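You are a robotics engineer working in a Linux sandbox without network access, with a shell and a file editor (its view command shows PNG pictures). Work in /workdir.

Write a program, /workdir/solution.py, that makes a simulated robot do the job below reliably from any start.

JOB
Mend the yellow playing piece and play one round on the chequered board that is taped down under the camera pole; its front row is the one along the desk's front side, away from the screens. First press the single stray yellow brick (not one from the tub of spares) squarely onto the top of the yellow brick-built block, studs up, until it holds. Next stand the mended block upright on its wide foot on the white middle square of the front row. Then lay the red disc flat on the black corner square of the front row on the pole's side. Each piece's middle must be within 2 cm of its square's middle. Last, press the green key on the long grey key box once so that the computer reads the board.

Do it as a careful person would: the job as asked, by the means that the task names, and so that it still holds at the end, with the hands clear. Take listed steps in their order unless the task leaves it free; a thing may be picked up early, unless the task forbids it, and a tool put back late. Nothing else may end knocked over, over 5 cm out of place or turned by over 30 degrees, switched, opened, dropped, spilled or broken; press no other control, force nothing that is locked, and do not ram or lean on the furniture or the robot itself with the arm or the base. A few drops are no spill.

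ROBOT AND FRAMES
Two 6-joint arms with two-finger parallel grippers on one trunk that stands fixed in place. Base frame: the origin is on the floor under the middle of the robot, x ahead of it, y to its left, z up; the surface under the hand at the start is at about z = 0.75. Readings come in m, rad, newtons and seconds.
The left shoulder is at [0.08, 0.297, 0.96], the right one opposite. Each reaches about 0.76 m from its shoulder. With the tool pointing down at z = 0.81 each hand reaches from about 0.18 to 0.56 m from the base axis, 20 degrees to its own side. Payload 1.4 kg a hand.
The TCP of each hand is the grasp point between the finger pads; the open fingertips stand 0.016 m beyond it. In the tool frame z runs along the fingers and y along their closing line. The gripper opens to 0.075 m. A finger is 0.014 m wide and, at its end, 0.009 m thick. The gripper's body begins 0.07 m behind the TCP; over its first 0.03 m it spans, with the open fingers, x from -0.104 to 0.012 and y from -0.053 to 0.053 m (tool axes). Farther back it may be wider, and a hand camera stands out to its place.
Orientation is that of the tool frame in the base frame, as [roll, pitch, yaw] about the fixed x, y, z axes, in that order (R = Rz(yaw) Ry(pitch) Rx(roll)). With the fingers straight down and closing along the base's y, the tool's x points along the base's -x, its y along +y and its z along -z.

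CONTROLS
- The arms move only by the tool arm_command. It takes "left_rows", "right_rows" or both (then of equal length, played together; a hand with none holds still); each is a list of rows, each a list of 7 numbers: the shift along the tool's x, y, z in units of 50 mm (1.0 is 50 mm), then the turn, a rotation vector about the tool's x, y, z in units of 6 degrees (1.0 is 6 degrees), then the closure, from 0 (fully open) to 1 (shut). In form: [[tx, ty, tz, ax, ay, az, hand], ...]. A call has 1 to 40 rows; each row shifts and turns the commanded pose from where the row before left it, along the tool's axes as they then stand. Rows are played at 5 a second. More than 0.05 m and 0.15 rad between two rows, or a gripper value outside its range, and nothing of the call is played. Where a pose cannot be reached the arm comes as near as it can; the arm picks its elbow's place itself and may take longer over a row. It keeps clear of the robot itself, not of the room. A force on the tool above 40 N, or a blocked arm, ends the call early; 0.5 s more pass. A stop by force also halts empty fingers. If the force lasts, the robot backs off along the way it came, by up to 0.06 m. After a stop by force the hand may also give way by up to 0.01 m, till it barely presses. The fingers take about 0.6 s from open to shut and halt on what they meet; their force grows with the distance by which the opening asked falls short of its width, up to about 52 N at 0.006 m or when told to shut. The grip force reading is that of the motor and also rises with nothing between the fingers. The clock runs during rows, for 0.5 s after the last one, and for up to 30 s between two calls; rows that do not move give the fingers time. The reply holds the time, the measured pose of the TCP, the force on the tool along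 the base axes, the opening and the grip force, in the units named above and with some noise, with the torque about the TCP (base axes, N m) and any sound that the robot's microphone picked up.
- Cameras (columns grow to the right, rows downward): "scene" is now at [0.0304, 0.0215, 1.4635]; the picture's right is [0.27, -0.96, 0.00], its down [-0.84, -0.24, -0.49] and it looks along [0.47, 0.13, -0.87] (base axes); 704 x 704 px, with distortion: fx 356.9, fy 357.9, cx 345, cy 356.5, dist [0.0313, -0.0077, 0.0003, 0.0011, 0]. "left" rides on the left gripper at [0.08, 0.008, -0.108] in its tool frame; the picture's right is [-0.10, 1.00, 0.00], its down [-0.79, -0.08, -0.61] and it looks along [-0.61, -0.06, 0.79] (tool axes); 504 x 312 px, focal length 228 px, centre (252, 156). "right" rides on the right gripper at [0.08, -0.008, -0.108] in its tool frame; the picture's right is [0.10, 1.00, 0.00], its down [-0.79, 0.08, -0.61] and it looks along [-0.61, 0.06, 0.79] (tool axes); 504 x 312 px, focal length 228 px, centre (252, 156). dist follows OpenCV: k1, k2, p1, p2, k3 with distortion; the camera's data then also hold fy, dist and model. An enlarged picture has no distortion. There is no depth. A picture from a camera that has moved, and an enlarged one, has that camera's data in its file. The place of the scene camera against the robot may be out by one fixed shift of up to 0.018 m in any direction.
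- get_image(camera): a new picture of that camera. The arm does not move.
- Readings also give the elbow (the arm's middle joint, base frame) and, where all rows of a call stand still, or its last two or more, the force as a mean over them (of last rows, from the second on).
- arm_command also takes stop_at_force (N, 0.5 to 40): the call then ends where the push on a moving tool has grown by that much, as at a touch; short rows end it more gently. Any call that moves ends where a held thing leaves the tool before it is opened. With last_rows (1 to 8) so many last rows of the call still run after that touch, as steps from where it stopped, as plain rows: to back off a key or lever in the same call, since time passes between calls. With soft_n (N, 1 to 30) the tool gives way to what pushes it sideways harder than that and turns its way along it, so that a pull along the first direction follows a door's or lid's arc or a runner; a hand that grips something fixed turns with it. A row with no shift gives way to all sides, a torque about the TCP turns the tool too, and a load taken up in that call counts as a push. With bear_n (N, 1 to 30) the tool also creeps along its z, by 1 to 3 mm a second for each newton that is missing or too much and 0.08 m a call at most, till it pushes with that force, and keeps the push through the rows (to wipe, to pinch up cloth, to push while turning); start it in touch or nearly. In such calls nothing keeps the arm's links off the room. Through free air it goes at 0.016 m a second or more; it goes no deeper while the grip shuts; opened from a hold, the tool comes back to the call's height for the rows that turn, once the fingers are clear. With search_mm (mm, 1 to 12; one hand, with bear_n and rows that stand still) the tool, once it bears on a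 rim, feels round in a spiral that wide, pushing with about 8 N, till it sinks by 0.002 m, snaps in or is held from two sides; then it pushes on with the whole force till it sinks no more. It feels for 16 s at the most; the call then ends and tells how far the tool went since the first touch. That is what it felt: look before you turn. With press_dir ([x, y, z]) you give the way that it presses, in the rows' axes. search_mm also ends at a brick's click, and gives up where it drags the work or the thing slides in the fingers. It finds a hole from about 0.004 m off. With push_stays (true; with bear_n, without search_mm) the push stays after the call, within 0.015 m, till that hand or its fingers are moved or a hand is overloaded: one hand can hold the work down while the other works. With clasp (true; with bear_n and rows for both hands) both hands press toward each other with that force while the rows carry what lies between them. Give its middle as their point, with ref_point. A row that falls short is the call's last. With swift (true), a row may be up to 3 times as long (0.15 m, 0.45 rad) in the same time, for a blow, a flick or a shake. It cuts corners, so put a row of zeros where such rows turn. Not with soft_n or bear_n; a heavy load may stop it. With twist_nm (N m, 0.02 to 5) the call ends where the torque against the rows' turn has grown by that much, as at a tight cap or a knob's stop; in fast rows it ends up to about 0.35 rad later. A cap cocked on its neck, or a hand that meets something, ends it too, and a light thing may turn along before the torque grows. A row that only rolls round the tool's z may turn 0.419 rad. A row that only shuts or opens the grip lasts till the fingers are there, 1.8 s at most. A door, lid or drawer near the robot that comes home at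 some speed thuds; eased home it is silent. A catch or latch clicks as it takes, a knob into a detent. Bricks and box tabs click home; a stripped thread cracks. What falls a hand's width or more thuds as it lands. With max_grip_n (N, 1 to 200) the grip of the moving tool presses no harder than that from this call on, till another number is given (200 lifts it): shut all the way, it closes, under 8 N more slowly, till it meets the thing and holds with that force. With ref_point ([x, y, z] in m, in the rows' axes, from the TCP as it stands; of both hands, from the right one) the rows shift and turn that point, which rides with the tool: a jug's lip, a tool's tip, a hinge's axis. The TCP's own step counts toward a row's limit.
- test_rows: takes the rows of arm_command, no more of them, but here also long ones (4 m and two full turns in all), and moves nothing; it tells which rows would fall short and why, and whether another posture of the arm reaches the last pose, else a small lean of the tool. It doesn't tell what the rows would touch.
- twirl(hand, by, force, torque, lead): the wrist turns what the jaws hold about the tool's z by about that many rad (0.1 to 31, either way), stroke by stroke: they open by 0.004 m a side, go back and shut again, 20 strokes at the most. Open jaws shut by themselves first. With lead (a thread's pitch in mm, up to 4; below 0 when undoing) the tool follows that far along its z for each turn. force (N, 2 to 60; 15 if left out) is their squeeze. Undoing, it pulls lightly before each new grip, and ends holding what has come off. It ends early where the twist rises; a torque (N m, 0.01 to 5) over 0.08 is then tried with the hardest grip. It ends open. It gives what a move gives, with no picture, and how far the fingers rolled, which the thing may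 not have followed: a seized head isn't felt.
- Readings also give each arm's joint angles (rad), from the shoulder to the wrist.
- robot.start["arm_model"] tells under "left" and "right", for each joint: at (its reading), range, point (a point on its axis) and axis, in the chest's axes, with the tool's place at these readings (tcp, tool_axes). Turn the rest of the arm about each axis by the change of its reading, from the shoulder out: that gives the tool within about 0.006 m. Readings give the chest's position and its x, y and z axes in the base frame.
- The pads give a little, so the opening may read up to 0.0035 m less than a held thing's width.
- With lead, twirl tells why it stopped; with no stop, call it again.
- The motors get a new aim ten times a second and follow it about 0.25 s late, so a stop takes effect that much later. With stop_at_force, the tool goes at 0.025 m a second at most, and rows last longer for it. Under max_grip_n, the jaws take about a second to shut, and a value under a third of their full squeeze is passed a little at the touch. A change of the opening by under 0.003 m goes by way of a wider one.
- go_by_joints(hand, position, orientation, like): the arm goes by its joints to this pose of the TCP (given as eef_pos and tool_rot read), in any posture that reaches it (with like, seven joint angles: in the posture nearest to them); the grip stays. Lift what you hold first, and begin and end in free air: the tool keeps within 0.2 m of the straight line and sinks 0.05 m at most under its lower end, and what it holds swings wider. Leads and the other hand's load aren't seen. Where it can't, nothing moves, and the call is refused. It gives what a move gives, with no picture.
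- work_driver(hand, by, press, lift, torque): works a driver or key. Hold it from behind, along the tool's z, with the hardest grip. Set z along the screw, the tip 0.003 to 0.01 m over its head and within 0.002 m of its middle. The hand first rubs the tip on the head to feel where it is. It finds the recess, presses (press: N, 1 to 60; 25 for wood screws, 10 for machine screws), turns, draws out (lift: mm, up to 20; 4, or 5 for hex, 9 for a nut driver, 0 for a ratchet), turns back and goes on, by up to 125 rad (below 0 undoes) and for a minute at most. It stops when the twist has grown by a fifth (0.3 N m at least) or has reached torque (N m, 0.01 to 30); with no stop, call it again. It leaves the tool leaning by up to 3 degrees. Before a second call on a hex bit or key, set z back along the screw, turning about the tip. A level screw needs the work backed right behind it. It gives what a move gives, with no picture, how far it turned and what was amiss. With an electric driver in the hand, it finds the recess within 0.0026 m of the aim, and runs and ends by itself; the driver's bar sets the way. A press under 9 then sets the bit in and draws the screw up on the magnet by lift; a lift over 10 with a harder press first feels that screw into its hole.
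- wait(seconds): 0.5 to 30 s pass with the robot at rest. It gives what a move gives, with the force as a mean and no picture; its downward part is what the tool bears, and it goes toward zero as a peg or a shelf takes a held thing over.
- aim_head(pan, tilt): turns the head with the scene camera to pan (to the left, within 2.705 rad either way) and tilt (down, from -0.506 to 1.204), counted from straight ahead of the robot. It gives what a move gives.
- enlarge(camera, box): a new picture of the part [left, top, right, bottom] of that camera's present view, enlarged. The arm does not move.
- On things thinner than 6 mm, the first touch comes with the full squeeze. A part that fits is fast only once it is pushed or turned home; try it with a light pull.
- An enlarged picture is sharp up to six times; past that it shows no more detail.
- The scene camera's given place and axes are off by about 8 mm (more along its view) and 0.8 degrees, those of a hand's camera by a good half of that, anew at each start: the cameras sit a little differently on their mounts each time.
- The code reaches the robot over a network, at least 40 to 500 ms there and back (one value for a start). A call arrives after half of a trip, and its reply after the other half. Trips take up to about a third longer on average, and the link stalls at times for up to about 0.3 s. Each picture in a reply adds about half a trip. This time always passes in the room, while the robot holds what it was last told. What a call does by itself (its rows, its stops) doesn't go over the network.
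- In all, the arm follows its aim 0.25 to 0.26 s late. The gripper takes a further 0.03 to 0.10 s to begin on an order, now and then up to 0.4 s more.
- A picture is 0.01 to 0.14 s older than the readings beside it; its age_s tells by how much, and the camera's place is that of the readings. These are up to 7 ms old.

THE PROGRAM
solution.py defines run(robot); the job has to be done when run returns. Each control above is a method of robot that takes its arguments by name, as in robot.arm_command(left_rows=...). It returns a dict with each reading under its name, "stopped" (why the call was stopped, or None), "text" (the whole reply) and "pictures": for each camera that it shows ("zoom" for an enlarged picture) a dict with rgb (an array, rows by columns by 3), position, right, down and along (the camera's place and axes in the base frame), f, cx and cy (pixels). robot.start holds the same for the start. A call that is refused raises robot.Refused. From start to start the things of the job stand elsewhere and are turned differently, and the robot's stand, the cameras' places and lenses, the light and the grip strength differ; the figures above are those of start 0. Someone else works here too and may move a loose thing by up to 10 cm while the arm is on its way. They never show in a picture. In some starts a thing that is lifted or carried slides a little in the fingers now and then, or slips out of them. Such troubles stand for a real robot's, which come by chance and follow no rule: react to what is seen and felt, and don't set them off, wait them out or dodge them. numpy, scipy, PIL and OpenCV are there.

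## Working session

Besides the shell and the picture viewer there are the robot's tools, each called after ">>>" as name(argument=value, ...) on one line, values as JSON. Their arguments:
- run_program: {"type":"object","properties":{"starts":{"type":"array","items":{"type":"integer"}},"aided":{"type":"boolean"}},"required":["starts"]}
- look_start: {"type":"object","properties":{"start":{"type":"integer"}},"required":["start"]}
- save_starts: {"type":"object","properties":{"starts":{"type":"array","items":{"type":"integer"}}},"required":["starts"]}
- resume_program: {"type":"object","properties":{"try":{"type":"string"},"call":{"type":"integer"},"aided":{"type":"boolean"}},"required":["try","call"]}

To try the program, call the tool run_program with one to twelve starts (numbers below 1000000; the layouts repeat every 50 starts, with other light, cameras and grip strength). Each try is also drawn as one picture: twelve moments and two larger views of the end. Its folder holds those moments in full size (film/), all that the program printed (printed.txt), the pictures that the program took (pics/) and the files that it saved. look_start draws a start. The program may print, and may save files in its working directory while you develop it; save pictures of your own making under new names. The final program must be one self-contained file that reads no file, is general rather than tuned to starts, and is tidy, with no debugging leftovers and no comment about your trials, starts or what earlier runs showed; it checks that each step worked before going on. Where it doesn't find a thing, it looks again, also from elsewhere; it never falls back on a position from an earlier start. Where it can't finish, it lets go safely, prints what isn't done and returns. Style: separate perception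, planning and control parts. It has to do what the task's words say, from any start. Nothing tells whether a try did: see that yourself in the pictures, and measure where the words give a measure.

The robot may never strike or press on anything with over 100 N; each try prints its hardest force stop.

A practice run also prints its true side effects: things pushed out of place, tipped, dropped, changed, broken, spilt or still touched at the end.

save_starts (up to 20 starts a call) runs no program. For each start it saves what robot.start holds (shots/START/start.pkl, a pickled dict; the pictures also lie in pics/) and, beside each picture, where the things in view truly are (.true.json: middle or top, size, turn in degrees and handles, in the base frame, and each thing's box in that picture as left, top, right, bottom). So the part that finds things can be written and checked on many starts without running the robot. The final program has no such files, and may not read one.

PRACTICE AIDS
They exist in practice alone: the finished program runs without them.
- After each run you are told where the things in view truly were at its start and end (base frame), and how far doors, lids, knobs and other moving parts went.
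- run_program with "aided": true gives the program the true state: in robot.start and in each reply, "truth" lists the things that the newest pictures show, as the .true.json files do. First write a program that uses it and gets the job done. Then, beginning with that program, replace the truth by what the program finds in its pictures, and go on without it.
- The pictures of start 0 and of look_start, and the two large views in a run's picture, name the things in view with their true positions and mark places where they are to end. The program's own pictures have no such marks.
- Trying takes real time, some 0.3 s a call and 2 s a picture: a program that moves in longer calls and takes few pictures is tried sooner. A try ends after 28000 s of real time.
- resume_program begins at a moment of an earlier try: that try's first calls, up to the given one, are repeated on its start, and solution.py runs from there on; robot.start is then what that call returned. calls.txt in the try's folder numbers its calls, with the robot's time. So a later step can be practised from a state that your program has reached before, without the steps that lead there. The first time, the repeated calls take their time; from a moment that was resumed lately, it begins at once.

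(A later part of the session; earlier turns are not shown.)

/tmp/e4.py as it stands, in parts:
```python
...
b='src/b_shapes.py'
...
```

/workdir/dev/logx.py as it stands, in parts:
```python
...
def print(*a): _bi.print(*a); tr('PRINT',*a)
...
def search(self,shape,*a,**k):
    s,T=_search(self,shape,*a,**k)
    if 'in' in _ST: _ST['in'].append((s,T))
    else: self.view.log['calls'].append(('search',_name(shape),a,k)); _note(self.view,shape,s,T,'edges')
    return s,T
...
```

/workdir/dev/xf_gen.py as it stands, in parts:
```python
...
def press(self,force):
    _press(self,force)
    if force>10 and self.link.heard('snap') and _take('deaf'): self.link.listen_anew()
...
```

```bash
cd /workdir; cat > dev/t76.py <<'E'
import glob,re,os,numpy as np
R=[]
for d in sorted(glob.glob('/workdir/runs/0[56]*_start*')):
    n=int(d.split('/')[-1][:3]); s=int(d.split('start')[1])
    if n<55 or n in(62,64,65) or not os.path.exists(d+'/trace.txt'): continue
    T=open(d+'/trace.txt').read().split('\n'); F=lambda t: float(re.search(r' F(-?[\d.]+)',t).group(1))
    k=0;i=0
    while i<len(T):
        t=T[i]
        if t.startswith('plan_transfer'): k=0
        if ' descend<run_in' in t: free=F(t)
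        if re.search(r'press<press(_home)? t',t) and 'op0.' not in t and 'op-0' not in t:
            j=i
            while re.search(r'press<press(_home)? t',T[j+1]): j+=1
            fs=[F(x)-free for x in T[i:j]]
            if fs and max(fs)>8: R.append((k,len(fs),fs[0],max(fs),any('snap' in x for x in T[i:j+1]),any('pop' in x for x in T[i:j+1]),n,s)); k+=1
            i=j
        i+=1
R=np.array(R,float)
for k in range(4):
    r=R[R[:,0]==k]; print(k,len(r),'steps %.2f'%r[:,1].mean(),'first',np.percentile(r[:,2],[0,10,50,90,100]).round(1),'max',np.percentile(r[:,3],[0,10,50,90,100]).round(1),'snap',int(r[:,4].sum()),'pop',int(r[:,5].sum()))
r=R[R[:,0]==0]
for a,b in((11,13),(13,13.5),(13.5,14),(14,15),(15,18)):
    q=r[(r[:,3]>=a)&(r[:,3]<b)]; print(a,b,len(q),int((q[:,4]==0).sum()))
E
python3 dev/t76.py
```

```text
0 111 steps 1.05 first [11.7 12.4 13.1 14.1 15.8] max [11.7 12.4 13.2 14.3 15.8] snap 85 pop 1
1 23 steps 1.00 first [14.6 14.9 15.8 17.9 18.9] max [14.6 14.9 15.8 17.9 18.9] snap 14 pop 0
2 10 steps 1.00 first [15.6 15.9 16.9 20.4 20.4] max [15.6 15.9 16.9 20.4 20.4] snap 2 pop 1
3 8 steps 1.00 first [16.2 16.2 17.6 19.8 20.4] max [16.2 16.2 17.6 19.8 20.4] snap 2 pop 1
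11 13 42 3
13 13.5 33 7
13.5 14 20 7
14 15 13 6
15 18 3 3
```

```bash
cd /workdir; mkdir -p old/src_066 && cp src/*.py old/src_066/; cat src/a_geom.py; sed -n 258,400p src/c_fit.py; sed -n 1,222p src/d_find.py
```

```text
"""Mend the yellow block, set it and the red disc on the taped board, press the green key.

The file has four parts: geometry, perception, planning and control. Poses are 4 x 4
matrices in the base frame, lengths are in metres and angles in radians.
"""
import copy
import functools
import itertools
from collections import defaultdict, namedtuple

import cv2
import numpy as np
from scipy.ndimage import gaussian_filter1d
from scipy.optimize import minimize
from scipy.spatial.transform import Rotation

# ======================================================================================
# Geometry
# ======================================================================================

MM = 0.001
DEG = np.pi / 180
X, Y, Z = np.eye(3)
CORNERS = np.array(list(itertools.product((-1, 1), repeat=3)))


def rotation(vector):
    """The matrix of a rotation vector."""
    return cv2.Rodrigues(np.asarray(vector, float))[0]


def rotvec(matrix):
    """The rotation vector of a matrix."""
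    return Rotation.from_matrix(matrix).as_rotvec()


def frame(axes=np.eye(3), origin=(0, 0, 0)):
    pose = np.eye(4)
    pose[:3, :3], pose[:3, 3] = axes, origin
    return pose


def turn(vector):
    return frame(rotation(vector))


def shift(vector):
    return frame(origin=vector)


def inverse(pose):
    return np.linalg.inv(pose)


def apply(pose, points):
    """Points of a pose's frame in its parent frame; with a stack of poses, once for each."""
    origin = pose[:3, 3] if pose.ndim == 2 else pose[..., None, :3, 3]
    return np.asarray(points) @ np.swapaxes(pose[..., :3, :3], -1, -2) + origin


def turned_about(pose, vector, point):
    """The pose after a rotation about a point, both given in the pose's parent frame."""
    return shift(point) @ turn(vector) @ shift(-np.asarray(point)) @ pose


def difference(goal, pose):
    """Shift and rotation vector, along the base axes, that take a pose to a goal."""
    return np.r_[goal[:3, 3] - pose[:3, 3], rotvec(goal[:3, :3] @ pose[:3, :3].T)]


def displaced(pose, step):
    """The pose after a step as `difference` gives it."""
    return frame(rotation(step[3:]) @ pose[:3, :3], pose[:3, 3] + step[:3])


def dot(a, b):
    return (a * b).sum(-1)


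def unit(vector):
    return vector / (np.linalg.norm(vector, axis=-1, keepdims=True) + 1e-12)


def heading(vector):
    return np.arctan2(vector[1], vector[0])


def level_distance(a, b):
    return float(np.hypot(a[0] - b[0], a[1] - b[1]))


def circle(count):
    angles = np.linspace(0, 2 * np.pi, count, endpoint=False)
    return np.c_[np.cos(angles), np.sin(angles), np.zeros(count)]


def steps_within(limit, step):
    """Evenly spaced values from -limit to limit, zero among them."""
    count = int(round(limit / step))
    return np.linspace(-limit, limit, 2 * count + 1) if count else [0]
    def slide(self, piece, pose, radius):
        """Slides a pose over the picture by up to `radius`; returns the best score and pose."""
        reach, template = int(radius * self.RESOLUTION), self._template(piece, pose)
        x, y, width, height = cv2.boundingRect((template != 0).astype(np.uint8))
        if not width:
            return 0.0, pose
        window = np.pad(self.evidence, reach)[y:y + height + 2 * reach, x:x + width + 2 * reach]
        response = cv2.matchTemplate(window, template[y:y + height, x:x + width], cv2.TM_CCORR)
        _, score, _, place = cv2.minMaxLoc(response)
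        return score, self.view.slid(piece, pose, (np.array(place) - reach) / self.scale)


def fit_piece(view, piece, guesses, radius, tilt=0.0, depth=0.0, merit=PIECE_MERIT):
    """Finds a piece by its outline among the guesses and then by its edges.

    Returns the pose, or None, and the evidence for it, which grows with the length of edge that fits.
    """
    middle = apply(guesses[0], piece.middle)
    view = view.around(middle, piece.span / 2 + radius + 6 * MM)
    outlines = OutlineFitter(view, piece.colour, middle)
    rough = sorted((outlines.slide(piece, guess, radius) for guess in guesses), key=lambda fit: -fit[0])
    distinct = []
    for score, pose in rough:
        alike = any(np.linalg.norm(difference(pose, other)[3:]) < 25 * DEG for other in distinct)
        if score > max(0.4, rough[0][0] - 0.12) and len(distinct) < 4 and not alike:
            distinct.append(pose)
    edges, fits = EdgeFitter(view, may_tilt=tilt > 0), [(None, 0.0)]
    for pose in distinct:
        yaw = min(6 * DEG, piece.symmetry)
        score, pose = edges.search(piece, poses_around(piece, pose, view.origin, tilt, yaw, depth), 4 * MM, 3)
        outline, length = outlines.score(piece, pose), len(piece.visible_edges(pose, view.origin)[0])
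        if score * outline > merit:
            chance = 0.4 if is_upright(pose) else 0.5          # a fallen piece needs better proof
            fits.append((pose, (score - chance) * length * outline ** 4))
    return max(fits, key=lambda fit: fit[1])


def board_pattern():
    """Points spread over the board and a little beyond it, and whether each is white."""
    along = np.array([-108, -93, -78, -58, -39, -19, 0, 19, 39, 58, 78, 93, 108]) * MM
    points = np.array(list(itertools.product(along, along, [0])))
    square = np.round(points[:, :2] / SQUARE)
    black = (abs(square).max(1) <= 1) & (square.sum(1) % 2 == 0)
    return points, ((abs(points[:, :2]) < PAPER).all(1) & ~black).astype(np.float32)


PATTERN_POINTS, PATTERN_WHITE = board_pattern()


def pattern_scores(view, poses):
    """For each pose of the board, the correlation of its pattern with what the picture shows."""
    image = np.dstack([cv2.GaussianBlur(view.rgb.min(2).astype(np.float32), (0, 0), 1) / 255, view.open])
    scores = []
    for part in np.array_split(poses, len(poses) // 4000 + 1):
        grey, weight = np.moveaxis(view.values_at(image, apply(part, PATTERN_POINTS)), -1, 0)
        total = weight.sum(1, keepdims=True) + 1e-6
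        grey, white = (values - dot(values, weight)[:, None] / total for values in (grey, PATTERN_WHITE))
        spread = np.sqrt((dot(grey ** 2, weight) + 0.003 * total[:, 0]) * dot(white ** 2, weight)) + 1e-6
        scores.append(dot(grey * white, weight) / spread * np.minimum(total[:, 0] / 50, 1))
    return np.concatenate(scores)


def fit_board(view, guess, spreads):
    """The board's pose, or None. It is sought among poses scattered around a guess, by one spread after another."""
    edges, random = EdgeFitter(view), np.random.default_rng(0)
    pivot = guess[:3, 3] + 0.2 * unit(view.origin - guess[:3, 3])
    for spread in spreads:
        pose, scatter = guess, random.normal(size=(6000, 6)) * [1, 1, 0.5, 3, 3, 3] * spread
        scatter[0] = 0
        for share in (1, 0.5, 0.3, 0.15):
            turns = Rotation.from_rotvec(scatter[:, 3:] * share).as_matrix()
            poses = np.repeat(pose[None], len(scatter), 0)
            poses[:, :3, :3] = turns @ pose[:3, :3]
            poses[:, :3, 3] = pivot + turns @ (pose[:3, 3] - pivot) + scatter[:, :3] * share
            pose = poses[pattern_scores(view, poses).argmax()]
        pose = edges.refine(BOARD, pose, widths=(8, 6, 4, 3, 2, 1.5, 1.2))
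        if min(edges.score(BOARD, pose), pattern_scores(view, pose[None])[0]) > BOARD_MERIT:
            return pose
    return None


def calibrate_mount(picture, tool, opening):
    """The hand camera's pose in the tool frame, corrected so that the fingers' edges fit."""
    view = View(picture, inverse(tool) @ View.stated_pose(picture))
    points = np.concatenate([np.linspace(a, b, n) for (a, b), n in zip(FINGER_EDGES, FINGER_EDGE_POINTS)])
    tangents = np.repeat(unit(FINGER_EDGES[:, 1] - FINGER_EDGES[:, 0]), FINGER_EDGE_POINTS, 0)
    points, tangents = (np.r_[a, a * [1, -1, 1]] for a in (points + Y * opening / 2, tangents))
    nx, ny = view.edge_normals(points, tangents)[1].T
    grey = cv2.GaussianBlur(np.log(view.rgb.astype(np.float32).mean(2) + 10), (0, 0), 0.9)
    gradient = np.dstack([cv2.Sobel(grey, cv2.CV_32F, 1, 0), cv2.Sobel(grey, cv2.CV_32F, 0, 1)]) / 8

    def merit(offsets):
        gx, gy = np.moveaxis(sample(gradient, view.project(points - offsets[:, None])), -1, 0)
        strength = np.clip(abs(gx * nx + gy * ny) - abs(gx * ny - gy * nx), 0, None)
        return (strength / (strength + 0.04)).mean(1)

    sideways, forward = np.arange(-12, 12.1, 0.6), np.arange(-22, 22.1, 1.5)
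    grid = np.array(list(itertools.product(sideways, sideways, forward))) @ view.pose[:3, :3].T
    best = grid[np.concatenate([merit(part * MM) for part in np.array_split(grid, 16)]).argmax()]
    simplex = best + np.r_[np.zeros((1, 3)), np.eye(3) / 2]
    result = minimize(lambda offset: -merit(offset[None] * MM)[0], best, method="Nelder-Mead",
                      options=dict(initial_simplex=simplex, xatol=0.02, fatol=1e-4))
    return shift(result.x * MM) @ view.pose


# ======================================================================================
# Perception: finding the things
# ======================================================================================

SEARCH_RADIUS = 0.9                            # around the robot's base
BLIND_STRIP = 0.205                            # nearer than this, the robot's foot hides things from the head
LOOSE_GAP = 1.25 * MM                          # under a brick that lies on the studs without being pressed home


def is_taped(view, board):
    """Whether strips of tape stick out beside the paper's corners."""
    ends = np.array([[[*(corner[:2] * (PAPER + offset * MM)), 0] for offset in (np.r_[4, -7], np.r_[-7, 4])]
                     for corner in CORNERS[::2]])
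    grey = cv2.GaussianBlur(view.rgb.mean(2).astype(np.float32), (0, 0), 1)
    white = np.median(view.values_at(grey, apply(board, PATTERN_POINTS[PATTERN_WHITE > 0])))
    return (view.values_at(grey, apply(board, ends)).min(1) > 0.45 * white).sum() >= 2


def find_taped_board(camera):
    """The taped board's pose, but for quarter turns, or None."""
    grid = np.arange(-SEARCH_RADIUS, SEARCH_RADIUS, 14 * MM)
    spots = np.array([(x, y, BOARD_LEVEL) for x in grid for y in grid if x > 0.1 and np.hypot(x, y) < SEARCH_RADIUS])
    poses = np.concatenate([[turn(Z * yaw)] * len(spots) for yaw in np.arange(6) * 15 * DEG])
    poses[:, :3, 3] = np.tile(spots, (6, 1))
    scores = pattern_scores(camera.look(), poses)
    while scores.max() > 0.4:
        guess = poses[scores.argmax()]
        scores[np.linalg.norm(poses[:, :3, 3] - guess[:3, 3], axis=1) < 0.12] = 0
        view = camera.look(guess[:3, 3], 0.32)
        board = fit_board(view, guess, (15 * MM, 20 * MM))
        if board is not None and is_taped(view, board):
            return board
    return None


def find_green_key(camera):
    """The pose of the row of keys that begins with a green one, or None."""
    fits = [(KEY_MERIT, None)]
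    for spot in colour_spots(camera.look(), "green", Z * (KEY_BOX_LEVEL + KEY_HEIGHT)):
        if np.hypot(*spot[:2]) < SEARCH_RADIUS:
            view = camera.look(spot, 0.2)
            guesses = [shift(spot - Z * KEY_HEIGHT) @ turn(Z * yaw) for yaw in np.arange(0, 360, 3) * DEG]
            fits.append(EdgeFitter(view).search(KEYS, guesses, 6 * MM))
    return max(fits, key=lambda fit: fit[0])[1]


def facing_front(board, keys):
    """The board turned so that its rows run along the desk, like the keys, and row -1 is in front."""
    back = np.cross(Z, keys[:3, 0])
    back *= np.sign(back @ board[:3, 3])
    return max((board @ turn(Z * quarter * np.pi / 2) for quarter in range(4)), key=lambda pose: pose[:3, 0] @ back)


def find_pole(view, board):
    """The foot of the dark upright pole beside the board, in the board's frame, or None."""
    feet = np.r_[np.arange(-0.2, -0.11, 2 * MM), np.arange(0.11, 0.2, 2 * MM)][:, None] * Y
    axes = apply(board, feet)[:, None] + np.linspace(0.04, 0.36, 60)[:, None] * Z
    across = unit(np.cross(axes - view.origin, Z))
    light = np.log(view.rgb.mean(2).astype(np.float32) + 10)
    left, core_left, core, core_right, right = (view.values_at(light, axes + across * offset * MM)
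                                                for offset in (-17, -6, 0, 6, 17))
    ridge = np.clip(np.minimum(left, right) - np.median([core_left, core, core_right], 0), -0.3, 0.5).mean(1)
    return feet[ridge.argmax()] if ridge.max() > 0.2 else None


def is_on_board(spots, board):
    return (abs(apply(inverse(board), spots)[..., :2]) < PAPER + 20 * MM).all(-1)


def gap_to_mat(spots, board):
    """How far the nearest of some spots is in front of the mat, whose edge can prop a piece up on one side."""
    return -apply(inverse(board), spots)[..., 0].max() - MAT_FRONT


def put_on_desk(view, piece, pose, board, lift=0.0):
    """The pose moved along the line of sight until the piece rests on the desk or the board, or so much higher."""
    middle = apply(pose, piece.middle)
    level = (BOARD_LEVEL if is_on_board(middle, board) else DESK_LEVEL) + lift
    sight = middle - view.origin
    return shift(sight * (level - piece.bottom(pose)) / sight[2]) @ pose


def lies_alone(view, spot, board):
    """Whether a spot has bare desk or the board around it, not the wall of a tub or a panel."""
    grey = view.rgb.min(2).astype(np.float32)
    black, white = np.percentile(view.values_at(grey, apply(board, PATTERN_POINTS)), [30, 85])
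    around = spot + circle(36) * np.arange(8, 76, 2)[:, None, None] * MM
    is_bare = (view.values_at(grey, around) < black + 0.15 * (white - black)) | is_on_board(around, board)
    return is_on_board(spot, board) or is_bare.all(0).mean() > 1 / 3


def in_plain_sight(view, spot, board):
    is_near = np.hypot(*spot[:2]) < SEARCH_RADIUS and apply(inverse(board), spot)[0] < PAPER[0]
    return spot[0] > BLIND_STRIP and is_near and lies_alone(view, spot, board)


def in_blind_strip(view, spot, board):
    return spot[0] < BLIND_STRIP + 40 * MM and level_distance(spot, view.origin) < 0.3


def close_views(camera, whole, colour, board, wanted):
    """Each wanted spot of a colour in a camera's whole view, with an enlarged view of it."""
    for spot in colour_spots(whole, colour, Z * (DESK_LEVEL + 10 * MM)):
        if wanted(whole, spot, board):
            yield spot - Z * 10 * MM, camera.look(spot, 0.12)


def fit_level(view, piece, spot, board, tilt_error):
    """The pose of a piece that lies level near a spot, or None, and the evidence for it."""
    pose, evidence = fit_piece(view, piece, piece.resting_poses(spot), 30 * MM, tilt_error)
    if pose is None or abs(piece.bottom(pose) - DESK_LEVEL) > 35 * MM:
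        return None, 0.0
    return put_on_desk(view, piece, turned_about(pose, -piece.slant(pose), view.origin), board), evidence


def fit_propped(view, piece, spot, board):
    """Like `fit_level`, for bricks that stand with one side on the edge of the mat."""
    if piece is DISC or abs(gap_to_mat(spot, board)) > 25 * MM:
        return None, 0.0
    pose, evidence = fit_piece(view, piece, piece.resting_poses(spot), 30 * MM, 9 * DEG)
    if pose is None or not is_upright(pose):
        return None, 0.0
    pose = put_on_desk(view, piece, pose, board)
    return (pose, evidence) if gap_to_mat(apply(pose, piece.corners), board) < 0 else (None, 0.0)


def find_pieces(camera, board, wanted):
    """Every way, as evidence, piece and pose, in which a loose piece fits a spot in view that is wanted."""
    whole, fits = camera.look(), []
    for colour, pieces in (("yellow", (BRICK, BLOCK, MENDED)), ("red", (DISC,))):
        for (spot, view), piece in itertools.product(close_views(camera, whole, colour, board, wanted), pieces):
            ways = fit_level(view, piece, spot, board, camera.tilt_error), fit_propped(view, piece, spot, board)
            fits += [(evidence, piece, pose) for pose, evidence in ways
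                     if pose is not None and view.shows(apply(pose, piece.corners))]
    return fits


def fit_pair(view, first, second, spot):
    """The pose and the evidence for each of two pieces that share a patch, or None.
    The first is fitted leniently, and the second has to explain the rest of the patch."""
    rough = fit_piece(view, first, first.resting_poses(spot), 30 * MM, merit=0.3)
    if rough[0] is None:
        return None
    rest = fit_piece(view.without(first.placed(rough[0])), second, second.resting_poses(spot), 30 * MM, merit=0.55)
    return None if rest[0] is None else {first: rough, second: rest}


def fit_perched(view, spot):
    """Like `fit_pair`, for a brick on top of the block. It adds little to the outline and is found by its edges."""
    standing = list(filter(is_upright, BLOCK.resting_poses(spot)))
    block, evidence = fit_piece(view, BLOCK, standing, 30 * MM, merit=0.3)
    if block is None:
        return None
    guesses = [block @ shift(Z * BLOCK.height) @ turn(Z * yaw) for yaw in np.arange(0, 180, 4) * DEG]
    _, brick = EdgeFitter(view, may_tilt=False).search(BRICK, guesses, 15 * MM, tries=8)
    rest = fit_piece(view.without(BRICK.placed(brick)), BLOCK, standing, 30 * MM, merit=0.55)
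    return {BRICK: (brick, rest[1] - evidence), BLOCK: rest} if rest[1] > 1.25 * max(evidence, 0) else None


def find_heap(camera, board, wanted):
    """Like `find_pieces`, for a brick that lies on the block or against it."""
    fits = []
    for spot, view in close_views(camera, camera.look(), "yellow", board, wanted):
        pairs = fit_pair(view, BRICK, BLOCK, spot), fit_pair(view, BLOCK, BRICK, spot), fit_perched(view, spot)
        for pair in filter(None, pairs):
            brick, block = pair[BRICK][0], pair[BLOCK][0]
            is_on_top = BRICK.bottom(brick) > BLOCK.bottom(block) + 15 * MM
            lifts = {BRICK: is_on_top * (BLOCK.top(block) - BLOCK.bottom(block)), BLOCK: 0}
            fits += [(evidence, piece, put_on_desk(view, piece, pose, board, lifts[piece]))
                     for piece, (pose, evidence) in pair.items()]
    return fits


def explain_fits(fits, priors):
    """The poses of the set of pieces that explains the fits best, or None if one of that set is missing.

    `priors` gives for each possible set the evidence that it has to begin with.
    """
    explanations = []
    for pieces, total in priors.items():
        found = {}
        for evidence, piece, pose in sorted(fits, key=lambda fit: -fit[0]):
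            alike = [apply(found[other], other.middle) for other in found if other.colour == piece.colour]
            is_apart = all(np.linalg.norm(apply(pose, piece.middle) - middle) > 19 * MM for middle in alike)
            if piece in pieces and piece not in found and is_apart:
                found[piece], total = pose, total + evidence
        explanations.append((total, found if len(found) == len(pieces) else None))
    return max(explanations, key=lambda explanation: explanation[0])[1]


def spots_near(view, colour, point):
    """The patches of a colour near a point whose height is known better than its place, the nearest first."""
    weights = np.array([1, 1, 4])
    remoteness = lambda spot: np.linalg.norm((spot - point) * weights)
    return sorted((spot for spot in colour_spots(view, colour, point, weights) if remoteness(spot) < 80 * MM),
                  key=remoteness)


def sight_piece(camera, piece, expected, hidden=()):
    """A piece's pose as a hand camera sees it within some centimetres of a rough pose, or None."""
    middle = apply(expected, piece.middle)
    for spot in spots_near(camera.look(hidden=hidden), piece.colour, middle):
        view = camera.look(spot, 0.1, hidden)
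        guesses = [shift(spot - middle + unit(spot - view.origin) * depth) @ turned_about(expected, Z * yaw, middle)
                   for yaw in steps_within(min(20 * DEG, piece.symmetry), 10 * DEG)
                   for depth in steps_within(32 * MM, 8 * MM)]
        pose, _ = fit_piece(view, piece, guesses, 20 * MM, tilt=4 * DEG, depth=5 * MM)
        if pose is not None:
            return pose
    return None


def shows_tilt(piece, pose, eye):
    """A disc seen square on, like bricks whose tops are seen edge on, looks much the same when tilted a little."""
    steepness = unit(eye - apply(pose, Z * piece.height)) @ pose[:3, 2]
    if piece is DISC:
        return steepness < np.cos(16 * DEG)
    return steepness > np.sin(16 * DEG) or not is_upright(pose)
```

```bash
cd /workdir; cat src/e_chain.py; sed -n 1,233p src/f_plan.py
```

```text
# ======================================================================================
# Planning
# ======================================================================================

MOVING_JOINTS = [0, 1, 3, 4, 5, 6]
JOINT_STIFFNESS = np.array([80, 80, 80, 10, 10, 10])      # N m / rad
FINGERS_DOWN = turn(Y * np.pi)


def tool_pose(position, yaw, lean=0.0):
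    """Fingers down with the hand camera behind; a lean points the fingers forward."""
    return shift(position) @ turn(Z * yaw) @ turn(-Y * lean) @ FINGERS_DOWN


class Chain:
    """The kinematics of one arm: a turret, three parallel joints and two at the wrist."""

    def __init__(self, start, side):
        model = start["arm_model"][side]
        chest = frame(np.array(start["chest axes"]).T, start["chest position"])
        self.rest = np.array(model["at"])[MOVING_JOINTS]
        self.low, self.high = np.array(model["range"])[MOVING_JOINTS].T
        self.points = apply(chest, np.array(model["point"])[MOVING_JOINTS])
        self.axes = unit(np.array(model["axis"])[MOVING_JOINTS] @ chest[:3, :3].T)
        self.tool = chest @ frame(np.array(model["tool_axes"]).T, model["tcp"])
        self.tool[:3, :3] = Rotation.from_matrix(self.tool[:3, :3]).as_matrix()
        self.turret, shoulder, elbow, forearm_end, hand_joint, roll_joint = self.points
        wrist = hand_joint + self.axes[4] * dot(roll_joint - hand_joint, self.axes[4])
        self.wrist_in_tool = apply(inverse(self.tool), wrist)
        outward, mirror = np.cross(self.axes[1], Z), -np.sign(self.axes[0, 2])
        self.senses = np.array([mirror, 1, 1, 1, mirror, mirror])
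        flat = lambda vector: dot(vector, outward) + 1j * dot(vector, Z)
        self.shoulder = flat(shoulder - self.turret)
        self.wrist_link = flat(wrist - forearm_end) / flat(mirror * self.axes[4])
        self.hinge_length = np.linalg.norm(hand_joint - wrist)
        self.upper_arm, self.forearm = abs(flat(elbow - shoulder)), abs(flat(forearm_end - elbow))
        self.zero = self.rest - self.senses * self._link_angles(self.tool)

    def forward(self, angles):
        """The tool's pose and the Jacobian."""
        axes, origin = np.eye(3), np.zeros(3)
        places, directions = np.zeros((2, 6, 3))
        for i, (point, axis) in enumerate(zip(self.points, self.axes)):
            places[i], directions[i] = axes @ point + origin, axes @ axis
            axes = axes @ rotation(axis * (angles[i] - self.rest[i]))
            origin = places[i] - axes @ point
        pose = frame(axes, origin) @ self.tool
        return pose, np.r_[np.cross(directions, pose[:3, 3] - places).T, directions.T]

    def _wrist(self, poses):
        """The wrist's place from the turret, the axis of the parallel joints and that of the wrist's hinge."""
        wrist = poses[..., :3, :3] @ self.wrist_in_tool + poses[..., :3, 3] - self.turret
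        across = unit(np.cross(Z, wrist))
        return wrist, across, unit(np.cross(poses[..., :3, 2], across))

    def housings(self, poses):
        """The middles of the two motor housings at the wrist, for each tool pose."""
        wrist, across, hinge = self._wrist(poses)
        offsets = hinge * self.hinge_length, np.cross(hinge, across) * abs(self.wrist_link)
        return np.stack([self.turret + wrist + offset for offset in offsets], -2)

    def _link_angles(self, poses):
        wrist, across, hinge = self._wrist(poses)
        outward, back, camera_side = np.cross(across, Z), -poses[..., :3, 2], poses[..., :3, 0]
        flat = lambda vector: dot(vector, outward) + 1j * dot(vector, Z)
        reach = flat(wrist) - self.wrist_link * flat(hinge) - self.shoulder
        cosine = (abs(reach) ** 2 - self.upper_arm ** 2 - self.forearm ** 2) / (2 * self.upper_arm * self.forearm)
        bend = np.arccos(np.clip(cosine, -1, 1))
        upper = np.angle(reach) + np.angle(self.upper_arm + self.forearm * np.exp(1j * bend))
        return np.stack([-np.arctan2(outward[..., 1], outward[..., 0]), -upper, bend,
                         upper - bend - np.angle(flat(hinge)), -np.arcsin(np.clip(dot(back, across), -1, 1)),
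                         np.arctan2(dot(camera_side, np.cross(hinge, back)), -dot(camera_side, hinge))], -1)

    def solve(self, poses):
        """Joint angles for any number of tool poses; out of reach, the elbow is straight."""
        return self.senses * self._link_angles(poses) + self.zero

    def within_limits(self, pose):
        """The pose itself or, where it would take a joint to its end, one close by."""
        return self.forward(np.clip(self.solve(pose), self.low + 0.06, self.high - 0.06))[0]

    def slack(self, poses):
        """How far, in radians, the most cramped joint stays from its limit or from a straight elbow."""
        angles = self.solve(poses)
        room = np.minimum(angles - self.low, self.high - angles)
        room[..., 2] = np.minimum(room[..., 2], (angles[..., 2] - self.zero[2] - 0.2) / 2)
        return room.min(-1)


FINGERTIP, FINGER_WIDTH = 16 * MM, 14 * MM     # the tip lies so far beyond the TCP
HOUSING_RADIUS = 56 * MM                       # of the motors at the wrist, with a margin
FINGER_PLAY = 7 * MM                           # left open on each side of a piece
TIP_HEIGHTS = {BRICK: 4.5 * MM, BLOCK: 15 * MM, MENDED: 19 * MM, DISC: 0.0}
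LEANS = np.arange(-10, 56, 5) * DEG
ROUGH_LEANS, ROUGH_SKEWS = np.arange(-30, 56, 10) * DEG, steps_within(14 * DEG, 14 * DEG)
AMPLE_SLACK, AMPLE_ROOM = 0.35, 14 * MM
EASY_SPOT = (0.32, 0.1)
FAIR_MERIT = 0.8                               # of a transfer that needs no piece to be moved aside first
RIGHTING_TURN = 75 * DEG                       # as far as the gripper can tip a piece; it falls the rest of the way
PLACING_TOLERANCES = {MENDED: 12 * MM, DISC: 14 * MM}
BRICK_SEAT = shift(Z * BLOCK.height)

Obstacle = namedtuple("Obstacle", "pose size")
Grasp = namedtuple("Grasp", "hold axis width cost")          # hold: the piece's pose in the tool frame
Transfer = namedtuple("Transfer", "merit piece side grasp goal")

ROBOT_FOOT = Obstacle(shift([0, 0, 0.75]), np.array([0.33, 1.0, 0.28]))      # the arms keep out of this box


def raised(tool, height):
    """A tool pose moved up. At the robot's foot, which overhangs the desk, it backs out along the fingers."""
    backs_out = tool[0, 3] < BLIND_STRIP + 10 * MM and tool[0, 2] < 0
    return shift(height * (tool[:3, 2] / tool[2, 2] if backs_out else Z)) @ tool


def gripper_points(opening):
    """Points on the outside of the fingers, the gripper's body and the hand camera, and on its line of sight."""
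    edges = [((5, 0, 15), (8, 0, -50)), ((7, 9, 12), (8, 24, -50)),
             ((-5, 0, 15), (-96, 0, -48)), ((-7, 9, 12), (-96, 20, -48))]
    finger = np.concatenate([np.linspace(*edge, 8) for edge in edges]) * MM + Y * opening / 2
    body = list(itertools.product(np.linspace(-104, 12, 6), np.linspace(-53, 53, 5), (-65, -100)))
    camera = CORNERS * [20, 28, 12] @ rotation(-Y * 38 * DEG).T + [87, 0, -117]
    sight = np.linspace([25, 0, -34], [80, 0, -108], 6)
    return np.r_[finger, finger * [1, -1, 1], np.r_[body, camera, sight] * MM]


def piece_obstacles(piece, pose):
    boxes = piece.boxes or [(piece.middle, np.r_[2 * DISC_RADIUS, 2 * DISC_RADIUS, DISC_HEIGHT])]
    return [Obstacle(pose @ shift(middle + Z * MM), size + Z * 2 * MM) for middle, size in boxes]


def board_obstacles(board, pole):
    """The pole with its flange, and the screens behind the board."""
    return [Obstacle(board @ shift(pole), np.array([0.022, 0.022, 1.0])),
            Obstacle(board @ shift(pole), np.array([0.045, 0.045, 0.05])),
            Obstacle(board @ shift([0.21, 0, 0]), np.array([0.2, 0.8, 1.0]))]


def key_box_obstacle(keys):
    return Obstacle(keys @ shift([0.076, 0, -0.02]), np.array([0.2, 0.08, 0.04]))


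def clearance(chain, tools, points, obstacles):
    """For each tool pose, the least distance of the tool's points and the wrist from the obstacles,
    and of the points behind the fingers from the desk."""
    placed = np.concatenate([apply(tools, points), chain.housings(tools)], -2)
    radii = np.r_[np.zeros(len(points)), HOUSING_RADIUS, HOUSING_RADIUS]
    room = placed[..., np.flatnonzero(points[:, 2] < -45 * MM), 2].min(-1) - DESK_LEVEL
    for pose, size in obstacles:
        beyond = abs(apply(inverse(pose), placed)) - size / 2
        distance = np.linalg.norm(np.maximum(beyond, 0), axis=-1) + np.minimum(beyond.max(-1), 0)
        room = np.minimum(room, (distance - radii).min(-1))
    return room


def comfort(chain, tools, opening, obstacles):
    """1 or more where the joints and the gripper have ample room, below 0 where they have none."""
    values = chain.slack(tools) / AMPLE_SLACK
    near = values > 0
    if near.any():
        room = clearance(chain, tools[near], gripper_points(opening), obstacles)
        values[near] = np.minimum(values[near], room / AMPLE_ROOM)
    return values


def grasps_of(piece, pose, rough):
    """The ways of pinching a resting piece, the tool leaning about its closing line.

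    Rough ones lean far back or are a little askew, which is good enough for moving it aside.
    A brick that is to be pressed home is held so high that no corner of a fingertip can land on the block.
    """
    tips = piece.bottom(pose) + (TIP_HEIGHTS[piece] if is_upright(pose) else 2 * MM)
    pinch = apply(pose, Z * max(piece.height / 2, piece.height - BRICK_SIZE[2]))
    contact = FINGERTIP - np.clip(piece.top(pose) - tips, 12 * MM, 20 * MM) / 2
    corner = FINGER_WIDTH / 2 if piece is BRICK and not rough else 3 * MM
    leans, skews = ROUGH_LEANS if rough else LEANS, ROUGH_SKEWS if rough and piece is not DISC else [0]
    for (axis, width), flip, lean, skew in itertools.product(piece.widths, (-1, 1), leans, skews):
        line = pose[:3, :3] @ axis
        if abs(line[2]) < 0.35:
            tool = tool_pose(pinch, heading(line) + flip * np.pi / 2 + skew, lean) @ shift(-Z * contact)
            tool[2, 3] = tips + FINGERTIP * np.cos(lean) + corner * abs(np.sin(lean))
            yield Grasp(inverse(tool) @ pose, axis, width, 0.2 * abs(lean) + abs(skew))


def plan_transfer(chains, piece, pose, grasps, goals, costs, obstacles, goal_obstacles, tried):
    """The arm, the grasp and the goal with which a piece is moved most comfortably, or None.

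    Of two that are about as good, it is the one less like the transfers that were tried before.
    """
    transfers = []
    for grasp in grasps:
        opening, to_tool = grasp.width + 2 * FINGER_PLAY, inverse(grasp.hold)
        for side, chain in chains.items():
            pick = comfort(chain, (pose @ to_tool)[None], opening, obstacles)[0]
            if pick > 0:
                place = comfort(chain, goals @ to_tool, opening - 4 * MM, goal_obstacles)
                merits = np.minimum(np.minimum(pick, place), 1) + 0.1 * (np.tanh(pick) + np.tanh(place))
                repeats = sum(old.side == side and old.grasp.hold[1, :3] @ grasp.hold[1, :3] > 0.8 for old in tried)
                merits = np.where(place > 0, merits - costs - grasp.cost - 0.1 * min(repeats, 3), -np.inf)
                if place.max() > 0:
                    transfers.append(Transfer(merits.max(), piece, side, grasp, goals[merits.argmax()]))
    return max(transfers, key=lambda transfer: transfer.merit, default=None)


def goals_on_block(block):
    """The brick's two poses on top of the block."""
    return np.array([block @ BRICK_SEAT @ turn(Z * yaw) for yaw in (0, np.pi)]), 0.0


def goals_on_square(square, offsets):
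    """Poses near a square's middle, and costs that grow with the distance from the first offset."""
    options = list(itertools.product(offsets, np.arange(0, 360, 15) * DEG))
    goals = np.array([square @ shift(offset) @ turn(Z * yaw) for offset, yaw in options])
    return goals, np.array([np.linalg.norm(offset - offsets[0]) / (80 * MM) for offset, _ in options])


def righted(pose):
    """A piece's attitude after it has been tipped towards upright."""
    axis = unit(np.cross(pose[:3, 2], Z)) if pose[2, 2] > -0.9 else pose[:3, 0]
    return turn(axis * RIGHTING_TURN) @ frame(pose[:3, :3])


def goals_on_desk(piece, attitude, spots):
    """Poses on free spots, and costs that favour the spots easiest to work at."""
    options = list(itertools.product(spots, np.arange(0, 360, 30) * DEG))
    goals = np.array([piece.resting(turn(Z * yaw) @ attitude, spot) for spot, yaw in options])
    return goals, np.array([3 * level_distance(spot, EASY_SPOT) for spot, _ in options])


class Layout:
    """Where the things on the desk are, and the transfers that can be planned among them."""

    def __init__(self, chains):
        self.chains = chains
        self.board = self.pole = self.keys = None
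        self.pieces, self.tried = {}, defaultdict(list)

    def after(self, transfer):
        """The layout that a transfer would leave."""
        layout = copy.copy(self)
        layout.pieces = {**self.pieces, transfer.piece: transfer.goal}
        return layout

    def displace(self, step):
        self.board, self.keys = step @ self.board, step @ self.keys
        self.pieces = {piece: step @ pose for piece, pose in self.pieces.items()}

    def obstacles(self, *left_out):
        fixed = [] if self.pole is None else board_obstacles(self.board, self.pole)
        if self.keys is not None and KEYS not in left_out:
            fixed.append(key_box_obstacle(self.keys))
        loose = [box for piece, pose in self.pieces.items() if piece not in left_out
                 for box in piece_obstacles(piece, pose)]
        return [ROBOT_FOOT, *fixed, *loose]

    def looks_of(self, piece):
        """A piece as a camera sees it, together with one of the same colour that lies close by."""
        for other, pose in self.pieces.items():
            offset = inverse(self.pieces[piece]) @ pose
            if other is not piece and other.colour == piece.colour and np.linalg.norm(offset[:3, 3]) < 50 * MM:
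                return piece.beside(other, offset)
        return piece

    def square(self, piece):
        """The middle of the square in the front row on which a piece belongs."""
        column = np.sign(self.pole[1]) if piece is DISC else 0
        return self.board @ shift([-SQUARE[0], column * SQUARE[1], 0])

    def is_placed(self, piece):
        pose = self.pieces.get(piece)
        return (pose is not None and is_upright(pose) and
                level_distance(pose[:3, 3], self.square(piece)[:3, 3]) < PLACING_TOLERANCES[piece])

    def free_spots(self, piece):
        """Spots in front of the board that are well away from the other pieces."""
        spots = apply(self.board, list(itertools.product(np.linspace(-0.32, -0.2, 5), np.arange(-0.3, 0.16, 0.05),
                                                         [DESK_LEVEL - BOARD_LEVEL])))
        others = [pose[:3, 3] for other, pose in self.pieces.items() if other is not piece]
        return [spot for spot in spots if all(level_distance(spot, other) > 0.1 for other in others)]

    def level_pose(self, piece):
        """The pose of a piece without the slant that the edge of the mat may give it."""
        pose = self.pieces[piece]
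        return turned_about(pose, -piece.slant(pose), apply(pose, piece.middle))

    def must_be_moved(self, piece, is_pressed_on):
        """Whether a piece has fallen over or lies on another, or may lack the level ground to be pressed on."""
        pose = self.pieces[piece]
        is_unsteady = is_pressed_on and gap_to_mat(apply(pose, piece.corners), self.board) < 2 * MM
        return not is_upright(pose) or piece.bottom(pose) > DESK_LEVEL + 10 * MM or is_unsteady

    def transfer(self, piece, goals, costs, *landing_on, rough=False):
        pose = self.level_pose(piece)
        return plan_transfer(self.chains, piece, pose, grasps_of(piece, pose, rough), goals, costs,
                             self.obstacles(piece), self.obstacles(piece, *landing_on), self.tried[piece])

    def to_goal(self, piece):
        """The transfer of a piece to where it belongs: the brick on the block, the others on their squares."""
        if piece is BRICK and MENDED in self.pieces:
            return self.off_the_stack()
        if piece is BRICK:
            return self.transfer(BRICK, *goals_on_block(self.pieces[BLOCK]), BLOCK)
        apart = np.sign(self.pole[1]) * Y * (1 if piece is DISC else -1)
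        offsets = np.array([3 * apart, 3 * apart - 6 * X, 6 * apart]) * MM
        return self.transfer(piece, *goals_on_square(self.square(piece), offsets))

    def off_the_stack(self):
        """The transfer to a free spot of a brick that is on the block already but may be loose."""
        brick = self.pieces[MENDED] @ BRICK_SEAT
        goals, costs = goals_on_desk(BRICK, frame(brick[:3, :3]), self.free_spots(BRICK))
        return plan_transfer(self.chains, BRICK, brick, grasps_of(BRICK, brick, False), goals, costs / 10,
                             self.obstacles(MENDED), self.obstacles(), self.tried[BRICK])

    def to_free_spot(self, piece):
        """The transfer that moves a piece aside. One that has fallen over is tipped up on the way if it can be."""
        pose, spots = self.level_pose(piece), self.free_spots(piece)
        attitudes = [frame(pose[:3, :3])] if is_upright(pose) else [righted(pose), frame(pose[:3, :3])]
        transfers = (self.transfer(piece, *goals_on_desk(piece, attitude, spots), rough=True) for attitude in attitudes)
        return next(filter(None, transfers), None)
```

```bash
cd /workdir; cat src/*.py > solution.py; python3 - <<'E'
import ast,re,collections
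s=open('/workdir/solution.py').read(); t=ast.parse(s)
print('lines',s.count('\n'),'longest',max(map(len,s.split('\n'))))
words=collections.Counter(re.findall(r'[A-Za-z_]\w*',re.sub(r'#.*|""".*?"""','',s,flags=0)))
names=set()
for n in ast.walk(t):
    if isinstance(n,(ast.FunctionDef,ast.ClassDef)): names.add(n.name)
    if isinstance(n,ast.Name) and isinstance(n.ctx,ast.Store): names.add(n.id)
    if isinstance(n,ast.Attribute) and isinstance(n.ctx,ast.Store): names.add(n.attr)
    if isinstance(n,ast.arg): names.add(n.arg)
    if isinstance(n,ast.alias): names.add(n.asname or n.name)
print('used once',[n for n in names if words[n]<2])
print(re.findall(r'.*\b(?:open\(|pickle|truth|trial|earlier run|debug|TODO).*',s))
E
md5sum solution.py
```

```text
lines 1985 longest 120
used once []
[]
28b1b23e98de49cc05c15703b9754430  solution.py
```

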